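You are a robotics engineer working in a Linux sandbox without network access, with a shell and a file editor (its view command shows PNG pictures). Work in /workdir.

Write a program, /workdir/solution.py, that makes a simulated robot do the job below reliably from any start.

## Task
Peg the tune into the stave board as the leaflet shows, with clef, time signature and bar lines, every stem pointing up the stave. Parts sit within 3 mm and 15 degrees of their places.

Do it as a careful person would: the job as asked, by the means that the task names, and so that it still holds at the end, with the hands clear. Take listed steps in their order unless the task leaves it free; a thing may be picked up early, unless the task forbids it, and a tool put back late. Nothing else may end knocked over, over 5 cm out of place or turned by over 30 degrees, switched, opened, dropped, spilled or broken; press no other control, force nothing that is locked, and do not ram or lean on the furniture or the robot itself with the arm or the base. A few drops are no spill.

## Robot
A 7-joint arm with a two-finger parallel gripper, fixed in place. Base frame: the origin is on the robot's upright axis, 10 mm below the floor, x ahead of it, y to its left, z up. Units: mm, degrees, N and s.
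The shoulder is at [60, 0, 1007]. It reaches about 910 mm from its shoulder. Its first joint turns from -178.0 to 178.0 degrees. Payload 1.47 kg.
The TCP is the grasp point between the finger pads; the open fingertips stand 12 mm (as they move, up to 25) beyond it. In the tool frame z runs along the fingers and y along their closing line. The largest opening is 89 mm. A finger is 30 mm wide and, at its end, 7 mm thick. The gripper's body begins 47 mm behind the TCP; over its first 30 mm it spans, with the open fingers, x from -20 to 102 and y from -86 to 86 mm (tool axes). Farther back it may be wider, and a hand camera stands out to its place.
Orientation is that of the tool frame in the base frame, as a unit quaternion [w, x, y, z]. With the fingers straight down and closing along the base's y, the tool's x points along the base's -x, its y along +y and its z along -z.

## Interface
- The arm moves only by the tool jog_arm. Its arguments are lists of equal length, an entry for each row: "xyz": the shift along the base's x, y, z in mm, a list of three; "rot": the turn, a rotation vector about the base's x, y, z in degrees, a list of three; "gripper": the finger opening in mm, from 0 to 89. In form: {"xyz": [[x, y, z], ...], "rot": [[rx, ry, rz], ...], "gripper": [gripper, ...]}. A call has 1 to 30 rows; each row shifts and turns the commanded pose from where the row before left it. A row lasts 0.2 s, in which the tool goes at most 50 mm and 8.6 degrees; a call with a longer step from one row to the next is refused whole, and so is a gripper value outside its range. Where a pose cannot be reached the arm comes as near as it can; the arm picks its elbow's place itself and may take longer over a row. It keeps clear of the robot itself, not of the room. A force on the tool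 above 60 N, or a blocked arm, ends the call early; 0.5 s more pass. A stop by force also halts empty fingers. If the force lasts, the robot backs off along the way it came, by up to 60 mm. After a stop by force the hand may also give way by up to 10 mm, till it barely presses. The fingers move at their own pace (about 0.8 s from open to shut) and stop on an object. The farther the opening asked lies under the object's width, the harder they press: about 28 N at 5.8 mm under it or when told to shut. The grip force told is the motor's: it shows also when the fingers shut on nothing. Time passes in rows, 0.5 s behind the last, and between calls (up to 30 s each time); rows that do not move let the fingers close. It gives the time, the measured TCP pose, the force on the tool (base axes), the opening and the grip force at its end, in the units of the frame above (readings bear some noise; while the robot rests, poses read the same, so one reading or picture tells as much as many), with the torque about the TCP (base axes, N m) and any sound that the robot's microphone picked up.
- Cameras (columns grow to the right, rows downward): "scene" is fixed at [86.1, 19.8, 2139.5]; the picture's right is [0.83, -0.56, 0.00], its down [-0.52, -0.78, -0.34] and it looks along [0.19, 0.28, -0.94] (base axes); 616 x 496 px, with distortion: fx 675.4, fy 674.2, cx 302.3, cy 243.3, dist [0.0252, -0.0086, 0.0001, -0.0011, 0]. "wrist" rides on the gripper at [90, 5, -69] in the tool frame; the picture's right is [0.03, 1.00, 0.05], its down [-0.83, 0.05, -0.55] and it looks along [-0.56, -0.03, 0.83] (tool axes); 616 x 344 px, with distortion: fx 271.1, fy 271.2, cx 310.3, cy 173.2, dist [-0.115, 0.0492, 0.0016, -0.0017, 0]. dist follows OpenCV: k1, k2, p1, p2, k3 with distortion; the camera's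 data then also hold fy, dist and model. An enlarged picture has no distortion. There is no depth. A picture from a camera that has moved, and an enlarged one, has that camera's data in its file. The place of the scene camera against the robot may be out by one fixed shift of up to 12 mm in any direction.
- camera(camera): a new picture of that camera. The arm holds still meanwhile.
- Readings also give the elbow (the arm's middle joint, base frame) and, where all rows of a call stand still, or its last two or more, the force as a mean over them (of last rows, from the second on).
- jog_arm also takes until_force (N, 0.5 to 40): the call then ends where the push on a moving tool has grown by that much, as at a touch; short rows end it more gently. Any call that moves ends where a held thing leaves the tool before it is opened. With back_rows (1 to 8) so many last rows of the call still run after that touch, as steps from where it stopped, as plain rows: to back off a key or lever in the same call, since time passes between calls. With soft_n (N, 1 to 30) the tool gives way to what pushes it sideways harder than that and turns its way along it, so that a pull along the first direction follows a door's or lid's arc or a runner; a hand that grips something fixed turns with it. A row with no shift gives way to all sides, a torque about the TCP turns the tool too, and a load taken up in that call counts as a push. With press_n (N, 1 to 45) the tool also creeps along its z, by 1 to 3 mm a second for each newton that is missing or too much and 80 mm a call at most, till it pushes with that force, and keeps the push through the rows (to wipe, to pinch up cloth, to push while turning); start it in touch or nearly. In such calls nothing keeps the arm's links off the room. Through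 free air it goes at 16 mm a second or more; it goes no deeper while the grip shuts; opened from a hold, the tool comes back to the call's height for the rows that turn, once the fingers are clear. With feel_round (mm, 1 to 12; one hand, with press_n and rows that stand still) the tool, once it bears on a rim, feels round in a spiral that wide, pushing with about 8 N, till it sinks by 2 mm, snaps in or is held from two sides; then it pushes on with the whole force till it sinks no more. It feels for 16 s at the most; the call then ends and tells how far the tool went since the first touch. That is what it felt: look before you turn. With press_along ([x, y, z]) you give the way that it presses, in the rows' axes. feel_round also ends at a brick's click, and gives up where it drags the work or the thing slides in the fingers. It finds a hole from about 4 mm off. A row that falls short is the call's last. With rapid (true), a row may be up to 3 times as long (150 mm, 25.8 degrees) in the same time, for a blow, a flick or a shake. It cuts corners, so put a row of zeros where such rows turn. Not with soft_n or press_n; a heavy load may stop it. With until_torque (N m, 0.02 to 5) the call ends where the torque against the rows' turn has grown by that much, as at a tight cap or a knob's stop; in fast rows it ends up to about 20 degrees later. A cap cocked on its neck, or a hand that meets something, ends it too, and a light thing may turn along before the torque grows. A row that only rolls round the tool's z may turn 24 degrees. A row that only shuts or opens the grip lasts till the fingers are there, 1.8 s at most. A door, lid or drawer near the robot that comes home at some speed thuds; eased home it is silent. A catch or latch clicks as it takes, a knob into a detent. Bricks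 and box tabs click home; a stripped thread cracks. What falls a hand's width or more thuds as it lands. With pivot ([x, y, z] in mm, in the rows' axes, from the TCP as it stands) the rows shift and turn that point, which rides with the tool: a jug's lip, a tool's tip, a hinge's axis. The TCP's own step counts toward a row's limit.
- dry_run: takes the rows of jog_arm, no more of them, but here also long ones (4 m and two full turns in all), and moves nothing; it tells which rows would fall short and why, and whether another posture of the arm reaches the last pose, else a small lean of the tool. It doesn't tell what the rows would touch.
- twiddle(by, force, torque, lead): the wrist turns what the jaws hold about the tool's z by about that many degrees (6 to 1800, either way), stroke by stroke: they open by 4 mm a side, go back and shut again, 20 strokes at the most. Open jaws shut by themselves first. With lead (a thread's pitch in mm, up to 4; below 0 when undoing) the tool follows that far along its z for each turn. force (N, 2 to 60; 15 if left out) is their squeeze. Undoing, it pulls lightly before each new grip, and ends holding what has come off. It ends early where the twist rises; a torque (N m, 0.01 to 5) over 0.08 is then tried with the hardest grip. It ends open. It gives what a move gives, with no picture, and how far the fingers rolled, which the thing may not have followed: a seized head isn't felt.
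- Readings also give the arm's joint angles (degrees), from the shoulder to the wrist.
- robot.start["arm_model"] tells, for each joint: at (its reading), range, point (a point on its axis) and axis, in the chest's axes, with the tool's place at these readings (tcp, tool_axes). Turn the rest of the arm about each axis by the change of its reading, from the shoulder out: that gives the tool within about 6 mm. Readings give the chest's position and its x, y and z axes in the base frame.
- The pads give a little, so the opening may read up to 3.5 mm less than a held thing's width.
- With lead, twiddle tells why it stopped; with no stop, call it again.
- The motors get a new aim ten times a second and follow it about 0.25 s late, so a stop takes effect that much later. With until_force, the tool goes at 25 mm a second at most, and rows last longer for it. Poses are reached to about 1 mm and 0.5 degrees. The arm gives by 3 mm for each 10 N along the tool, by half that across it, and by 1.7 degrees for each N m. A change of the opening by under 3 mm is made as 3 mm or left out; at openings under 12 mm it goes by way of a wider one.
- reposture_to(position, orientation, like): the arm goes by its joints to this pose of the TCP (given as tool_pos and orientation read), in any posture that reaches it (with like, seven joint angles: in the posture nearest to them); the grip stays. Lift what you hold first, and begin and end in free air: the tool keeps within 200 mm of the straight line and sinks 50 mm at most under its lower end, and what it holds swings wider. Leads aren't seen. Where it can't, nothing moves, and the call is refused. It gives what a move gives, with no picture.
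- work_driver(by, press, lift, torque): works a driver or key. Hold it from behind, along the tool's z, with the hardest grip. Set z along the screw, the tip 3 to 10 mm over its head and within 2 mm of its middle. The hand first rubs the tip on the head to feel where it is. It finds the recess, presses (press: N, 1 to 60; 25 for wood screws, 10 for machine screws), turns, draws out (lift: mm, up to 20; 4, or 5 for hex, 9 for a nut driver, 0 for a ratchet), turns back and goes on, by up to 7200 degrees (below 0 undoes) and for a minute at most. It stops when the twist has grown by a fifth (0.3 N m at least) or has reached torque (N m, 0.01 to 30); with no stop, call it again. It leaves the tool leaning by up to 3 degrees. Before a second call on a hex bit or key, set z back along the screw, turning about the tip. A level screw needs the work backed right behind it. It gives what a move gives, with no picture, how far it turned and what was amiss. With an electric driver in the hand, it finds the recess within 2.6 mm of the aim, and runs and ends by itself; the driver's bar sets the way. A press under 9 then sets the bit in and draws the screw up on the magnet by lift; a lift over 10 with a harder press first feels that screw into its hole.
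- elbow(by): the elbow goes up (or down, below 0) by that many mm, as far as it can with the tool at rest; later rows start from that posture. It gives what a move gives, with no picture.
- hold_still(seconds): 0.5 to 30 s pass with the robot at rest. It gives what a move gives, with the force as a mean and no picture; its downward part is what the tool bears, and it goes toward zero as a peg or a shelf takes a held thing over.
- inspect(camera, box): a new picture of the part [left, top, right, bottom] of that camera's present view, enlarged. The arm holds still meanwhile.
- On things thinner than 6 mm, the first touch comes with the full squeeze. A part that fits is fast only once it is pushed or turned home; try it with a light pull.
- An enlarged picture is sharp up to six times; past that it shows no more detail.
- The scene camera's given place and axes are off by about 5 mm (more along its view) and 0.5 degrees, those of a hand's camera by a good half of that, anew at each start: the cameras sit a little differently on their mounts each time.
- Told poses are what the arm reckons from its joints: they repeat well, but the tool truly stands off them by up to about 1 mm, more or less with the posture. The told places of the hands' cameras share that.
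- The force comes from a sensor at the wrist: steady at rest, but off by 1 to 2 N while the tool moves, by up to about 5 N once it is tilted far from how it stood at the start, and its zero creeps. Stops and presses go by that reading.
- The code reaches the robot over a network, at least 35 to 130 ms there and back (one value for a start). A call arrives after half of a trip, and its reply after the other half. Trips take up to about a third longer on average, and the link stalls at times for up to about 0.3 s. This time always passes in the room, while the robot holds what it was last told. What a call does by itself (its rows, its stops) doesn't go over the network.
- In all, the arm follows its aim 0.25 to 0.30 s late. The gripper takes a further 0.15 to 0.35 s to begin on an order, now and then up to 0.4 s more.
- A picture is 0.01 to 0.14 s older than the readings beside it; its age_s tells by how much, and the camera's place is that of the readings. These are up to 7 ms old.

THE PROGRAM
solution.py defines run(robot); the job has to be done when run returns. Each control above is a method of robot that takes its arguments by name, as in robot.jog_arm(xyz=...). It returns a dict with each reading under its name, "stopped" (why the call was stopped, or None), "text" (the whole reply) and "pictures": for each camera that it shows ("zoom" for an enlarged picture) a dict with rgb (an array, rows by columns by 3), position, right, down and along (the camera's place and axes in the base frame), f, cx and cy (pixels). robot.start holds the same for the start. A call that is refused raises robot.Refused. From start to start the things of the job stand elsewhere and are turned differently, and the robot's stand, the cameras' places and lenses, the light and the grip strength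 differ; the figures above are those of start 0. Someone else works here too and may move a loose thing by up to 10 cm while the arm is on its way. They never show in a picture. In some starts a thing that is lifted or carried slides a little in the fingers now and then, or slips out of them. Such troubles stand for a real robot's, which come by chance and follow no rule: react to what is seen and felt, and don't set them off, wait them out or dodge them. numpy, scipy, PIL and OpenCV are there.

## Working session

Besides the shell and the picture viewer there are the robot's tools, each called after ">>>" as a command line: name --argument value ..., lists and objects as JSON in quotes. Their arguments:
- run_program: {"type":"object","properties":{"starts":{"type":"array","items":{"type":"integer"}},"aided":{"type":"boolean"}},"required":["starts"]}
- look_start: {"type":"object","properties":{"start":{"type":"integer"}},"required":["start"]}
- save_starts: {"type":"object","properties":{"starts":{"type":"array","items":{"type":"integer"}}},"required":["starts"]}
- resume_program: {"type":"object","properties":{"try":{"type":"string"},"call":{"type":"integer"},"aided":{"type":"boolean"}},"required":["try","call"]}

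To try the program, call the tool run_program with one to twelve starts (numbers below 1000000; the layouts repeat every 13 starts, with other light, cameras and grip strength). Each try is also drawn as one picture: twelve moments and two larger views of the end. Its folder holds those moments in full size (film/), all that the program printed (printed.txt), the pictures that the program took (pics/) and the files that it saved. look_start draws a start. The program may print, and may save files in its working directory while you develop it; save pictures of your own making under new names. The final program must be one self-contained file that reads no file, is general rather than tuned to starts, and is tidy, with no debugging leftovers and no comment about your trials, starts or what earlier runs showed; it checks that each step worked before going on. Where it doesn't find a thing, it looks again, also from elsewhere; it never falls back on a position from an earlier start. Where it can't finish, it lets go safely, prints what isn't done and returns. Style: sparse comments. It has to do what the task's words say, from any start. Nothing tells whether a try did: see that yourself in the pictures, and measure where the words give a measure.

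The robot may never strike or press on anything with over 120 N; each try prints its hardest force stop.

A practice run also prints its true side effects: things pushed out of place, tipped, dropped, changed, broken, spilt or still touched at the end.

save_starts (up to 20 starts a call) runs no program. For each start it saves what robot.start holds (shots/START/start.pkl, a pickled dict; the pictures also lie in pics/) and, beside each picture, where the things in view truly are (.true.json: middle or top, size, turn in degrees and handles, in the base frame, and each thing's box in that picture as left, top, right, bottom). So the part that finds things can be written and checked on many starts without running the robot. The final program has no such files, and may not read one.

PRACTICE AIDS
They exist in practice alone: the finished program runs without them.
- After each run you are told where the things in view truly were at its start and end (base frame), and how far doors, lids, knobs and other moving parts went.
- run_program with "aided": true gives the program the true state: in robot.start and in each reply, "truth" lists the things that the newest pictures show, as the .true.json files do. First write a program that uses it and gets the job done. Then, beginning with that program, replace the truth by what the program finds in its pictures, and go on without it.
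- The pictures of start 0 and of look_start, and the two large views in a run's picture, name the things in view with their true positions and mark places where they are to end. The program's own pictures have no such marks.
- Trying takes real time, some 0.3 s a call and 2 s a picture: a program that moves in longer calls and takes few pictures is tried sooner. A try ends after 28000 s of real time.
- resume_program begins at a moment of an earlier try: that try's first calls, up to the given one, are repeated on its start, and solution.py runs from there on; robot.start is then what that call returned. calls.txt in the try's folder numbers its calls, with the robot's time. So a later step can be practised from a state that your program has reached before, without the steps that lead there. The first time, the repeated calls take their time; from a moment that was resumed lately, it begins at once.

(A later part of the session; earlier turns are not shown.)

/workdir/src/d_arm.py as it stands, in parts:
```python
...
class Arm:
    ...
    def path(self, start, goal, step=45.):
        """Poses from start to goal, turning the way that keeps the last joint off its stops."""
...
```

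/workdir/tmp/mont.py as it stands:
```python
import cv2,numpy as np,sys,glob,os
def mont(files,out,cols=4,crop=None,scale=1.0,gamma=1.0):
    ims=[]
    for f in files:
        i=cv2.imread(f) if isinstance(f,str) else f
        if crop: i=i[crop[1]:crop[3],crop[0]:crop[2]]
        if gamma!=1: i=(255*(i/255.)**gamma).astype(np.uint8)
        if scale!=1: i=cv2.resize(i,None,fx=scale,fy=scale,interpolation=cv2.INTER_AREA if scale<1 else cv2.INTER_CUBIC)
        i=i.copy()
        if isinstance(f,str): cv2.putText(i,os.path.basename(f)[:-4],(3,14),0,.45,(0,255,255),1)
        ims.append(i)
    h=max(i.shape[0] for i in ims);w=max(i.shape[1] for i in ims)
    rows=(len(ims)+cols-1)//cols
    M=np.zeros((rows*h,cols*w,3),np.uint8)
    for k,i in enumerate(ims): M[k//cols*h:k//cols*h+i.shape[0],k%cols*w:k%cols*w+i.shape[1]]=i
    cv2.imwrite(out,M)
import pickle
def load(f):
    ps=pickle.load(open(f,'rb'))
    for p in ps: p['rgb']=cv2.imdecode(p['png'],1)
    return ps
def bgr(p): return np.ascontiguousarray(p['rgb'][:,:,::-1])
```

>>> run_program --starts '[0,3,20]' --aided true

```text
start 0: the program ran to its end; ended at 187 s after 132 calls; force stops 0; side effects: none; picture: runs/006_start0/film.png
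truly, at the start (base frame, mm): quarter note middle [118.0, 586.0, 753.0], turned -37.0 degrees; quarter note middle [-13.0, 672.0, 739.0], turned 10.0 degrees; quarter note middle [283.0, 369.0, 747.0], turned -5.0 degrees; quarter note middle [146.0, 491.0, 747.0], turned 11.0 degrees; half note middle [547.0, 294.0, 747.0], turned 134.0 degrees; half note middle [214.0, 430.0, 742.0], turned 158.0 degrees; quarter note middle [245.0, 564.0, 752.0], turned -165.0 degrees; quarter note middle [292.0, 523.0, 748.0], turned -101.0 degrees; quarter note middle [704.0, 202.0, 739.0], turned -108.0 degrees; quarter note middle [623.0, 146.0, 752.0], turned 123.0 degrees; whole note middle [53.0, 555.0, 742.0], turned -101.0 degrees; treble clef middle [658.0, 322.0, 752.0], turned -42.0 degrees; time signature middle [135.0, 791.0, 741.0], turned -28.0 degrees; bar line middle [201.0, 728.0, 753.0], turned 138.0 degrees; bar line middle [227.0, 704.0, 753.0], turned 139.0 degrees; bar line middle [697.0, 287.0, 753.0], turned 138.0 degrees
truly, at the end (base frame, mm): quarter note middle [118.0, 586.0, 753.0], turned -37.0 degrees; quarter note middle [-13.0, 672.0, 739.0], turned 10.0 degrees; quarter note middle [283.0, 369.0, 747.0], turned -5.0 degrees; quarter note middle [146.0, 491.0, 747.0], turned 11.0 degrees; half note middle [547.0, 294.0, 747.0], turned 134.0 degrees; half note middle [214.0, 430.0, 742.0], turned 158.0 degrees; quarter note middle [245.0, 564.0, 752.0], turned -165.0 degrees; quarter note middle [292.0, 523.0, 748.0], turned -101.0 degrees; quarter note middle [704.0, 202.0, 739.0], turned -108.0 degrees; quarter note middle [623.0, 146.0, 752.0], turned 123.0 degrees; whole note middle [53.0, 555.0, 742.0], turned -101.0 degrees;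 treble clef middle [658.0, 322.0, 752.0], turned -42.0 degrees; time signature middle [135.0, 791.0, 741.0], turned -28.0 degrees; bar line middle [201.0, 728.0, 753.0], turned 138.0 degrees; bar line middle [227.0, 704.0, 753.0], turned 139.0 degrees; bar line middle [697.0, 287.0, 753.0], turned 138.0 degrees
 1'] 
   #106 jog_arm 149.7 {} [ 276.41 -214.16  103.37] F [-0.1, -0.2, 0.4] gap 88.8 0.1 [ 13.   5.  10. 135. -11.  26.  26.] ['mean force: [0.05, -0.27, 0.38]', 'stops so far: 1'] 
   #108 jog_arm 152.2 {} [271.6   18.94 112.17] F [0.0, -0.2, 0.7] gap 88.8 0.0 [ 36.  53.   5.  57. -31.  70.  42.] ['mean force: [0.5, -0.08, 0.84]', 'stops so far: 1'] 
   #110 jog_arm 156.1 {} [ 248.22 -125.19  107.37] F [-0.4, -0.7, 0.0] gap 88.8 0.1 [-12.  25.  41. 112.  -4.  42. -60.] ['mean force: [-0.4, -0.73, 0.11]', 'stops so far: 1'] 
   #112 jog_arm 158.4 {} [395.07 -83.35  86.97] F [-0.4, -0.7, 0.0] gap 88.8 0.0 [-29.  54.  50.  89.   9.  44. -91.] ['mean force: [0.1, -0.69, 0.08]', 'stops so far: 1'] 
   #114 reposture_to 160.2 {'position': [687.0999999999999, 208.60000000000002, 845.6]} [395.65 -83.1   87.27] F [-0.3, -0.6, 0.2] gap 88.8 0.0 [   3.   42.    4.   85.   52.   58. -113.] ['stops so far: 1'] 
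   #115 jog_arm 164.4 {} [323.16  17.72 112.27] F [0.0, -0.5, 0.7] gap 88.8 0.0 [ 52.  61. -39.  53.  10.  67.  22.] ['mean force: [-0.01, -0.48, 0.71]', 'stops so far: 1'] 
   #117 jog_arm 167.1 {} [245.94 -69.24  87.47] F [0.4, 0.0, 1.0] gap 88.8 0.1 [ 96.  58. -65. 107.  10.  33.  74.] ['mean force: [0.1, 0.04, 1.09]', 'stops so far: 1'] 
   #119 jog_arm 169.8 {} [352.39 -81.58 130.07] F [-0.1, -0.6, 0.1] gap 88.8 0.1 [ 48.  44. -40.  76.  28.  69.  39.] ['mean force: [-0.27, -0.55, 0.24]', 'stops so far: 1'] 
   #121 jog_arm 172.2 {} [351.5  -38.32 116.07] F [-0.2, -0.8, 0.2] gap 88.8 0.0 [ 40.  53. -31.  58.  25.  75.   5.] ['mean force: [-0.26, -0.69, 0.1]', 'stops so far: 1'] 
   #123 jog_arm 175.9 {} [ 362.59 -184.03   94.87] F [-0.4, -0.7, -0.1] gap 88.8 0.1 [ 26.  23. -16. 109.  28.  49. -95.] ['mean force: [-0.4, -0.84, -0.05]', 'stops so far: 1'] 
   #125 jog_arm 179.6 {} [ 455.98 -178.54   94.97] F [-0.1, -0.1, 0.4] gap 88.8 0.1 [ 40.  31. -35. 106.  29.  36. -18.] ['mean force: [0.08, -0.41, 0.39]', 'stops so far: 1'] 
   #127 jog_arm 181.7 {} [ 327.7  -133.55  129.27] F [-0.1, -1.0, -0.1] gap 88.8 0.0 [ 52.  31. -37.  94.  21.  62.   1.] ['mean force: [-0.46, -0.66, 0.1]', 'stops so far: 1'] 
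   #129 jog_arm 185.0 {} [ 309.57 -266.44   93.17] F [-0.1, -0.5, 0.2] gap 88.8 0.0 [  35.    3.  -26.  140.   54.   33. -104.] ['mean force: [-0.2, -0.53, 0.2]', 'stops so far: 1'] 
   #131 jog_arm 187.1 {} [ 474.79 -266.89   93.57] F [0.1, -0.4, 0.3] gap 88.8 0.1 [ 27.  21. -33. 119.  62.  39. -98.] ['mean force: [0.43, -0.68, 0.29]', 'stops so far: 1']

start 3: the program ran to its end; ended at 199 s after 135 calls; force stops 0; side effects: none; picture: runs/006_start3/film.png
truly, at the start (base frame, mm): quarter note middle [322.0, 389.0, 742.0], turned 23.0 degrees; quarter note middle [468.0, 461.0, 736.0], turned -35.0 degrees; quarter note middle [312.0, 47.0, 736.0], turned 111.0 degrees; quarter note middle [316.0, 173.0, 737.0], turned -8.0 degrees; half note middle [606.0, -293.0, 745.0], turned 131.0 degrees; half note middle [365.0, 417.0, 745.0], turned -126.0 degrees; quarter note middle [324.0, -24.0, 744.0], turned -32.0 degrees; quarter note middle [304.0, -142.0, 736.0], turned 65.0 degrees; quarter note middle [473.0, -154.0, 745.0], turned -99.0 degrees; quarter note middle [551.0, -362.0, 736.0], turned -12.0 degrees; whole note middle [457.0, 372.0, 748.0], turned 154.0 degrees; treble clef middle [439.0, -333.0, 743.0], turned 171.0 degrees; time signature middle [614.0, 403.0, 746.0], turned 86.0 degrees; bar line middle [532.0, 334.0, 750.0], turned 91.0 degrees; bar line middle [533.0, 300.0, 750.0], turned 91.0 degrees; bar line middle [555.0, -317.0, 750.0], turned -42.0 degrees
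truly, at the end (base frame, mm): quarter note middle [322.0, 389.0, 742.0], turned 23.0 degrees; quarter note middle [468.0, 461.0, 736.0], turned -35.0 degrees; quarter note middle [312.0, 47.0, 736.0], turned 111.0 degrees; quarter note middle [316.0, 173.0, 737.0], turned -8.0 degrees; half note middle [606.0, -293.0, 745.0], turned 131.0 degrees; half note middle [365.0, 417.0, 745.0], turned -126.0 degrees; quarter note middle [324.0, -24.0, 744.0], turned -32.0 degrees; quarter note middle [304.0, -142.0, 736.0], turned 65.0 degrees; quarter note middle [473.0, -154.0, 745.0], turned -99.0 degrees; quarter note middle [551.0, -362.0, 736.0], turned -12.0 degrees; whole note middle [457.0, 372.0, 748.0], turned 154.0 degrees; treble clef middle [439.0, -333.0, 743.0], turned 171.0 degrees; time signature middle [614.0, 403.0, 746.0], turned 86.0 degrees; bar line middle [532.0, 334.0, 750.0], turned 91.0 degrees; bar line middle [533.0, 300.0, 750.0], turned 91.0 degrees; bar line middle [555.0, -317.0, 750.0], turned -42.0 degrees
1 {} [  98.87 -174.33   94.26] F [0.1, -0.3, 0.2] gap 88.8 0.1 [-24. -19.  19. 158. -14.  36.  83.] ['mean force: [0.04, 0.23, 0.05]'] 
   #107 jog_arm 163.1 {} [ 165.86 -321.04  115.16] F [0.1, 0.1, 0.2] gap 88.8 0.0 [ -4. -53. -37. 168. -33.  63. -94.] ['mean force: [0.04, -0.12, 0.32]'] 
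   #109 jog_arm 167.6 {} [ 214.56 -370.36   96.96] F [0.5, 0.0, 0.8] gap 88.8 0.0 [-32. -47. -50. 168. -12.  53. -43.] ['mean force: [0.31, 0.02, 0.64]'] 
   #111 reposture_to 169.5 {'position': [194.19999999999993, -192.19999999999996, 854.4]} [ 214.95 -370.57   97.16] F [0.4, -0.3, 0.5] gap 88.8 0.0 [-73. -33.  -2. 167.  27.  57. -73.] [] 
   #112 jog_arm 172.8 {} [301.42  55.12 124.36] F [0.1, 0.0, -0.3] gap 88.8 0.1 [-41.  36.  20.  84. -13.  63.   1.] ['mean force: [0.66, -0.31, 0.5]'] 
   #114 jog_arm 175.4 {} [265.43 -77.33 103.26] F [0.3, 0.1, 0.6] gap 88.8 0.0 [-68.   9.  36. 130.  12.  34. -64.] ['mean force: [-0.08, 0.08, 0.62]'] 
   #116 jog_arm 177.6 {} [438.58 -53.2   88.76] F [0.3, 0.1, 0.6] gap 88.8 0.0 [-80.  35.  35. 104.  15.  38. -84.] ['mean force: [0.53, -0.42, 0.54]'] 
   #118 jog_arm 180.1 {} [386.     9.12 129.86] F [0.3, 0.1, 0.3] gap 88.8 0.1 [-48.  36.  19.  82. -12.  64. -49.] ['mean force: [0.24, 0.04, 0.45]'] 
   #120 jog_arm 182.3 {} [ 308.02 -114.39  108.86] F [0.3, -0.1, 0.4] gap 88.8 0.0 [-70.  10.  30. 126.  13.  44. -91.] ['mean force: [0.01, 0.19, 0.49]'] 
   #122 jog_arm 185.1 {} [ 445.98 -109.7    93.56] F [0.3, 0.2, 0.7] gap 88.8 0.1 [-79.  23.  29. 118.  31.  27. -82.] ['mean force: [0.18, 0.0, 0.55]'] 
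   #124 jog_arm 187.2 {} [400.37  15.56  94.76] F [0.2, 0.0, 0.3] gap 88.8 0.1 [-48.  33.  13.  96.   4.  41. -42.] ['mean force: [0.84, 0.18, 0.31]'] 
   #126 jog_arm 189.4 {} [ 333.16 -133.32   94.96] F [0.1, 0.0, 0.4] gap 88.8 0.1 [-64.   9.  21. 130.  18.  37. -79.] ['mean force: [-0.26, 0.29, 0.4]'] 
   #128 jog_arm 192.1 {} [ 466.88 -138.13   94.36] F [0.2, 0.1, 0.5] gap 88.8 0.1 [-60.  21.   8. 115.  10.  33. -42.] ['mean force: [0.2, -0.06, 0.55]'] 
   #130 jog_arm 194.2 {} [ 337.97 -112.93  123.16] F [0.4, -0.2, 0.3] gap 88.8 0.1 [-45.  12.   8. 118.  -2.  51. -18.] ['mean force: [0.1, 0.41, 0.34]'] 
   #132 jog_arm 196.6 {} [ 277.84 -226.28   85.96] F [0.1, 0.0, 0.6] gap 88.8 0.0 [ -48.  -12.    2.  158.   60.   26. -102.] ['mean force: [-0.16, 0.13, 0.36]'] 
   #134 jog_arm 199.0 {} [ 459.   -226.16   86.66] F [0.3, 0.3, 0.6] gap 88.8 0.1 [ -56.   14.   -8.  125.   51.   39. -106.] ['mean force: [0.41, -0.27, 0.42]']

start 20: the program ran to its end; ended at 184 s after 134 calls; force stops 0; side effects: none; picture: runs/006_start20/film.png
truly, at the start (base frame, mm): quarter note middle [218.0, 797.0, 720.0], turned 1.0 degrees; quarter note middle [269.0, 572.0, 731.0], turned -57.0 degrees; quarter note middle [109.0, 538.0, 722.0], turned -47.0 degrees; quarter note middle [308.0, 538.0, 740.0], turned 135.0 degrees; half note middle [624.0, 119.0, 722.0], turned -158.0 degrees; half note middle [287.0, 349.0, 731.0], turned 0.0 degrees; quarter note middle [536.0, 44.0, 722.0], turned 113.0 degrees; quarter note middle [209.0, 419.0, 727.0], turned 31.0 degrees; quarter note middle [429.0, 198.0, 726.0], turned 100.0 degrees; quarter note middle [475.0, 128.0, 723.0], turned 35.0 degrees; whole note middle [159.0, 760.0, 726.0], turned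 150.0 degrees; treble clef middle [639.0, 272.0, 735.0], turned 132.0 degrees; time signature middle [56.0, 701.0, 725.0], turned 6.0 degrees; bar line middle [244.0, 714.0, 736.0], turned 132.0 degrees; bar line middle [267.0, 688.0, 736.0], turned 132.0 degrees; bar line middle [673.0, 233.0, 736.0], turned -18.0 degrees
truly, at the end (base frame, mm): quarter note middle [218.0, 797.0, 720.0], turned 1.0 degrees; quarter note middle [269.0, 572.0, 731.0], turned -57.0 degrees; quarter note middle [109.0, 538.0, 722.0], turned -47.0 degrees; quarter note middle [308.0, 538.0, 740.0], turned 135.0 degrees; half note middle [624.0, 119.0, 722.0], turned -158.0 degrees; half note middle [287.0, 349.0, 731.0], turned 0.0 degrees; quarter note middle [536.0, 44.0, 722.0], turned 113.0 degrees; quarter note middle [209.0, 419.0, 727.0], turned 31.0 degrees; quarter note middle [429.0, 198.0, 726.0], turned 100.0 degrees; quarter note middle [475.0, 128.0, 723.0], turned 35.0 degrees; whole note middle [159.0, 760.0, 726.0], turned 150.0 degrees; treble clef middle [639.0, 272.0, 735.0], turned 132.0 degrees; time signature middle [56.0, 701.0, 725.0], turned 6.0 degrees; bar line middle [244.0, 714.0, 736.0], turned 132.0 degrees; bar line middle [267.0, 688.0, 736.0], turned 132.0 degrees; bar line middle [673.0, 233.0, 736.0], turned -18.0 degrees
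143.9 {} [ 216.98 -314.83  118.66] F [0.0, 0.5, -0.1] gap 88.9 0.0 [ 39. -17. -17. 153.  -7.  44.  46.] ['mean force: [0.01, 0.25, 0.13]'] 
   #105 jog_arm 146.8 {} [227.79  22.99 127.86] F [-0.3, 0.3, 0.0] gap 88.9 0.0 [37. 45. -9. 68.  7. 67. 26.] ['mean force: [0.01, 0.82, 0.12]'] 
   #107 jog_arm 150.5 {} [ 236.86 -123.53  107.56] F [-0.2, 0.4, -0.1] gap 88.9 0.0 [ 13.  15.  11. 122.  17.  36. -71.] ['mean force: [-0.23, 0.31, -0.11]'] 
   #109 jog_arm 153.2 {} [ 344.45 -111.08  100.26] F [0.1, 0.2, -0.6] gap 88.9 0.0 [  0.  23.   9. 115.  51.  39. -73.] ['mean force: [0.17, 0.14, -0.34]'] 
   #111 jog_arm 155.5 {} [335.48  -1.25 128.86] F [-0.2, 0.1, -0.1] gap 88.9 0.0 [ 26.  46.  -7.  66.   6.  69. -23.] ['mean force: [0.06, 0.15, 0.06]'] 
   #113 jog_arm 158.0 {} [ 289.09 -125.22  109.16] F [0.0, 0.4, -0.2] gap 88.9 0.1 [ 12.  17.   7. 118.  18.  40. -77.] ['mean force: [-0.44, 0.34, -0.11]'] 
   #115 jog_arm 160.2 {} [434.73 -82.27  87.56] F [0.0, 0.3, -0.6] gap 88.9 0.1 [ -12.   41.   14.   91.   47.   53. -114.] ['mean force: [0.34, 0.38, -0.74]'] 
   #117 jog_arm 162.9 {} [ 339.52 -202.09  116.16] F [-0.2, 0.3, -0.1] gap 88.9 0.1 [ 14.  11.  -1. 122.   0.  46. -68.] ['mean force: [-0.52, 0.02, 0.01]'] 
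   #119 jog_arm 165.0 {} [ 269.75 -335.9   115.86] F [-0.1, 0.5, -0.1] gap 88.9 0.1 [ 14. -16.  -1. 153.  -0.  43. -89.] ['mean force: [-0.73, 0.24, 0.04]'] 
   #121 jog_arm 167.7 {} [ 386.86 -327.93   81.76] F [-0.3, 0.4, -0.4] gap 88.9 0.0 [  12.    2.  -22.  145.   54.   36. -118.] ['mean force: [0.07, 0.3, -0.46]'] 
   #123 jog_arm 170.0 {} [ 417.3  -109.47  115.26] F [-0.2, 0.3, 0.2] gap 88.9 0.1 [ 29.  34. -23.  90.  15.  58. -60.] ['mean force: [0.32, 0.2, -0.06]'] 
   #125 jog_arm 172.1 {} [ 341.57 -236.75   94.96] F [0.0, 0.4, -0.3] gap 88.9 0.0 [ 22.   8. -16. 132.  27.  39. -96.] ['mean force: [-0.42, 0.37, -0.19]'] 
   #127 jog_arm 175.2 {} [ 455.82 -243.11   95.36] F [-0.2, 0.3, -0.2] gap 88.9 0.0 [ 26.  15. -27. 128.  28.  27. -45.] ['mean force: [0.0, 0.26, -0.03]'] 
   #129 jog_arm 177.1 {} [ 355.81 -223.19  115.66] F [0.0, 0.3, -0.1] gap 88.9 0.0 [ 40.  11. -30. 124.   7.  46. -17.] ['mean force: [-0.56, 0.58, -0.03]'] 
   #131 jog_arm 180.2 {} [ 338.72 -351.72   93.86] F [-0.2, 0.4, 0.0] gap 88.9 0.1 [ 30.  -9. -35. 150.  16.  37. -99.] ['mean force: [-0.26, 0.26, -0.04]'] 
   #133 jog_arm 183.9 {} [ 411.4  -328.52  101.26] F [-0.3, 0.3, -0.3] gap 88.9 0.0 [ 25.   0. -36. 143.  44.  34. -48.] ['mean force: [-0.09, 0.2, -0.29]']
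```

```bash
cd /workdir; for s in 0 3 20; do grep -v "jog_arm.*\['mean force: [^']*'\(, 'stops so far: .'\)\?\] $" runs/006_start$s/printed.txt | cut -c1-330; done
```

```text
rough [445.39 530.82 770.56] -41.68589792876945 0.9551004925715295
fine [447.45 533.55 758.63] -41.67842568235456 0.962928699424097 [ 2.52 -0.01  3.46] [-0.03 -0.24 -0.01] 23.8
survey 56.0
16
   #41 jog_arm 61.5 {} [-484.44 -309.39   95.17] F [0.3, -0.3, 0.3] gap 88.8 0.2 [109.  32.  -3.  96.  -6.  38.  24.] ['stops so far: 1'] stopped in row 3: the arm was blocked (arm near the robot's body); the commanded pose is n
trouble the arm did not get to its goal [-435.97 -202.77  -19.63] 330
   #114 reposture_to 160.2 {'position': [687.0999999999999, 208.60000000000002, 845.6]} [395.65 -83.1   87.27] F [-0.3, -0.6, 0.2] gap 88.8 0.0 [   3.   42.    4.   85.   52.   58. -113.] ['stops so far: 1'] 
rough [556.14  31.65 765.71] -88.62844613557209 0.9225457906276121
fine [559.13  31.46 757.44] -88.58174302863948 0.9374001467533354 [-0.35 -0.09  0.  ] [-0.17  0.15  0.04] 26.4
survey 53.3
16
   #111 reposture_to 169.5 {'position': [194.19999999999993, -192.19999999999996, 854.4]} [ 214.95 -370.57   97.16] F [0.4, -0.3, 0.5] gap 88.8 0.0 [-73. -33.  -2. 167.  27.  57. -73.] [] 
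rough [462.77 496.59 760.94] -48.00601895053412 0.9153080915227833
fine [459.72 498.89 741.84] -48.26936990176687 0.9331465754745817 [0.95 1.54 7.53] [-0.41 -0.34  0.21] 24.4
survey 49.9
16
   #67 reposture_to 92.3 {'position': [271.69999999999993, 600.9, 829.9]} [-201.21  -72.34   88.56] F [-0.2, 0.5, -0.6] gap 88.9 0.0 [  54.   40.    5.   91.   52.   56. -117.] [] 
   #74 reposture_to 103.0 {'position': [221.59999999999994, 588.6, 849.0]} [-225.16 -118.12  107.56] F [0.2, 0.0, -0.1] gap 88.9 0.1 [ 79.  32.   0.  94. -19.  52.  89.] [] 
```

```bash
cd /workdir && grep -B3 -A3 "#41 " runs/006_start0/printed.txt | cut -c1-150; python3 -c "
import sys,glob; sys.path.insert(0,'tmp')
from mont import *
ps=load('runs/006_start20/pics.pkl')
q=load('runs/006_start0/pics.pkl')
mont([bgr(p) for p in ps if p['tag'] in('tray','leaf','survey')][1:]+[bgr(p) for p in q if p['tag'] in('tray','leaf')][1:],'tmp/m1.png',3,None,.9,1)
"
```

```text
16
   #37 jog_arm 58.2 {} [-407.86 -183.37  115.87] F [0.0, -0.3, 0.2] gap 88.8 0.1 [101.  46. -12.  66.  10.  69.  20.] ['mean force: [-0.11, -0.08, 0.1
   #39 jog_arm 60.3 {} [-485.3  -309.62   95.97] F [-0.1, -0.4, 0.1] gap 88.8 0.1 [109.  32.  -2.  96.  -6.  38.  23.] ['mean force: [-0.39, -0.39, 0.
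   #41 jog_arm 61.5 {} [-484.44 -309.39   95.17] F [0.3, -0.3, 0.3] gap 88.8 0.2 [109.  32.  -3.  96.  -6.  38.  24.] ['stops so far: 1'] stopped in r
trouble the arm did not get to its goal [-435.97 -202.77  -19.63] 330
   #42 jog_arm 63.9 {} [-255.54 -213.38  119.47] F [0.1, -0.2, 0.2] gap 88.8 0.1 [ 89.  20.  -5. 107.   2.  53.  -5.] ['mean force: [0.33, -0.43, 0.29
   #44 jog_arm 66.0 {} [-325.1  -347.61  119.07] F [0.0, -0.3, 0.2] gap 88.8 0.2 [ 96.  11.   5. 118.  -1.  50.  -6.] ['mean force: [-0.33, -0.53, 0.1
```

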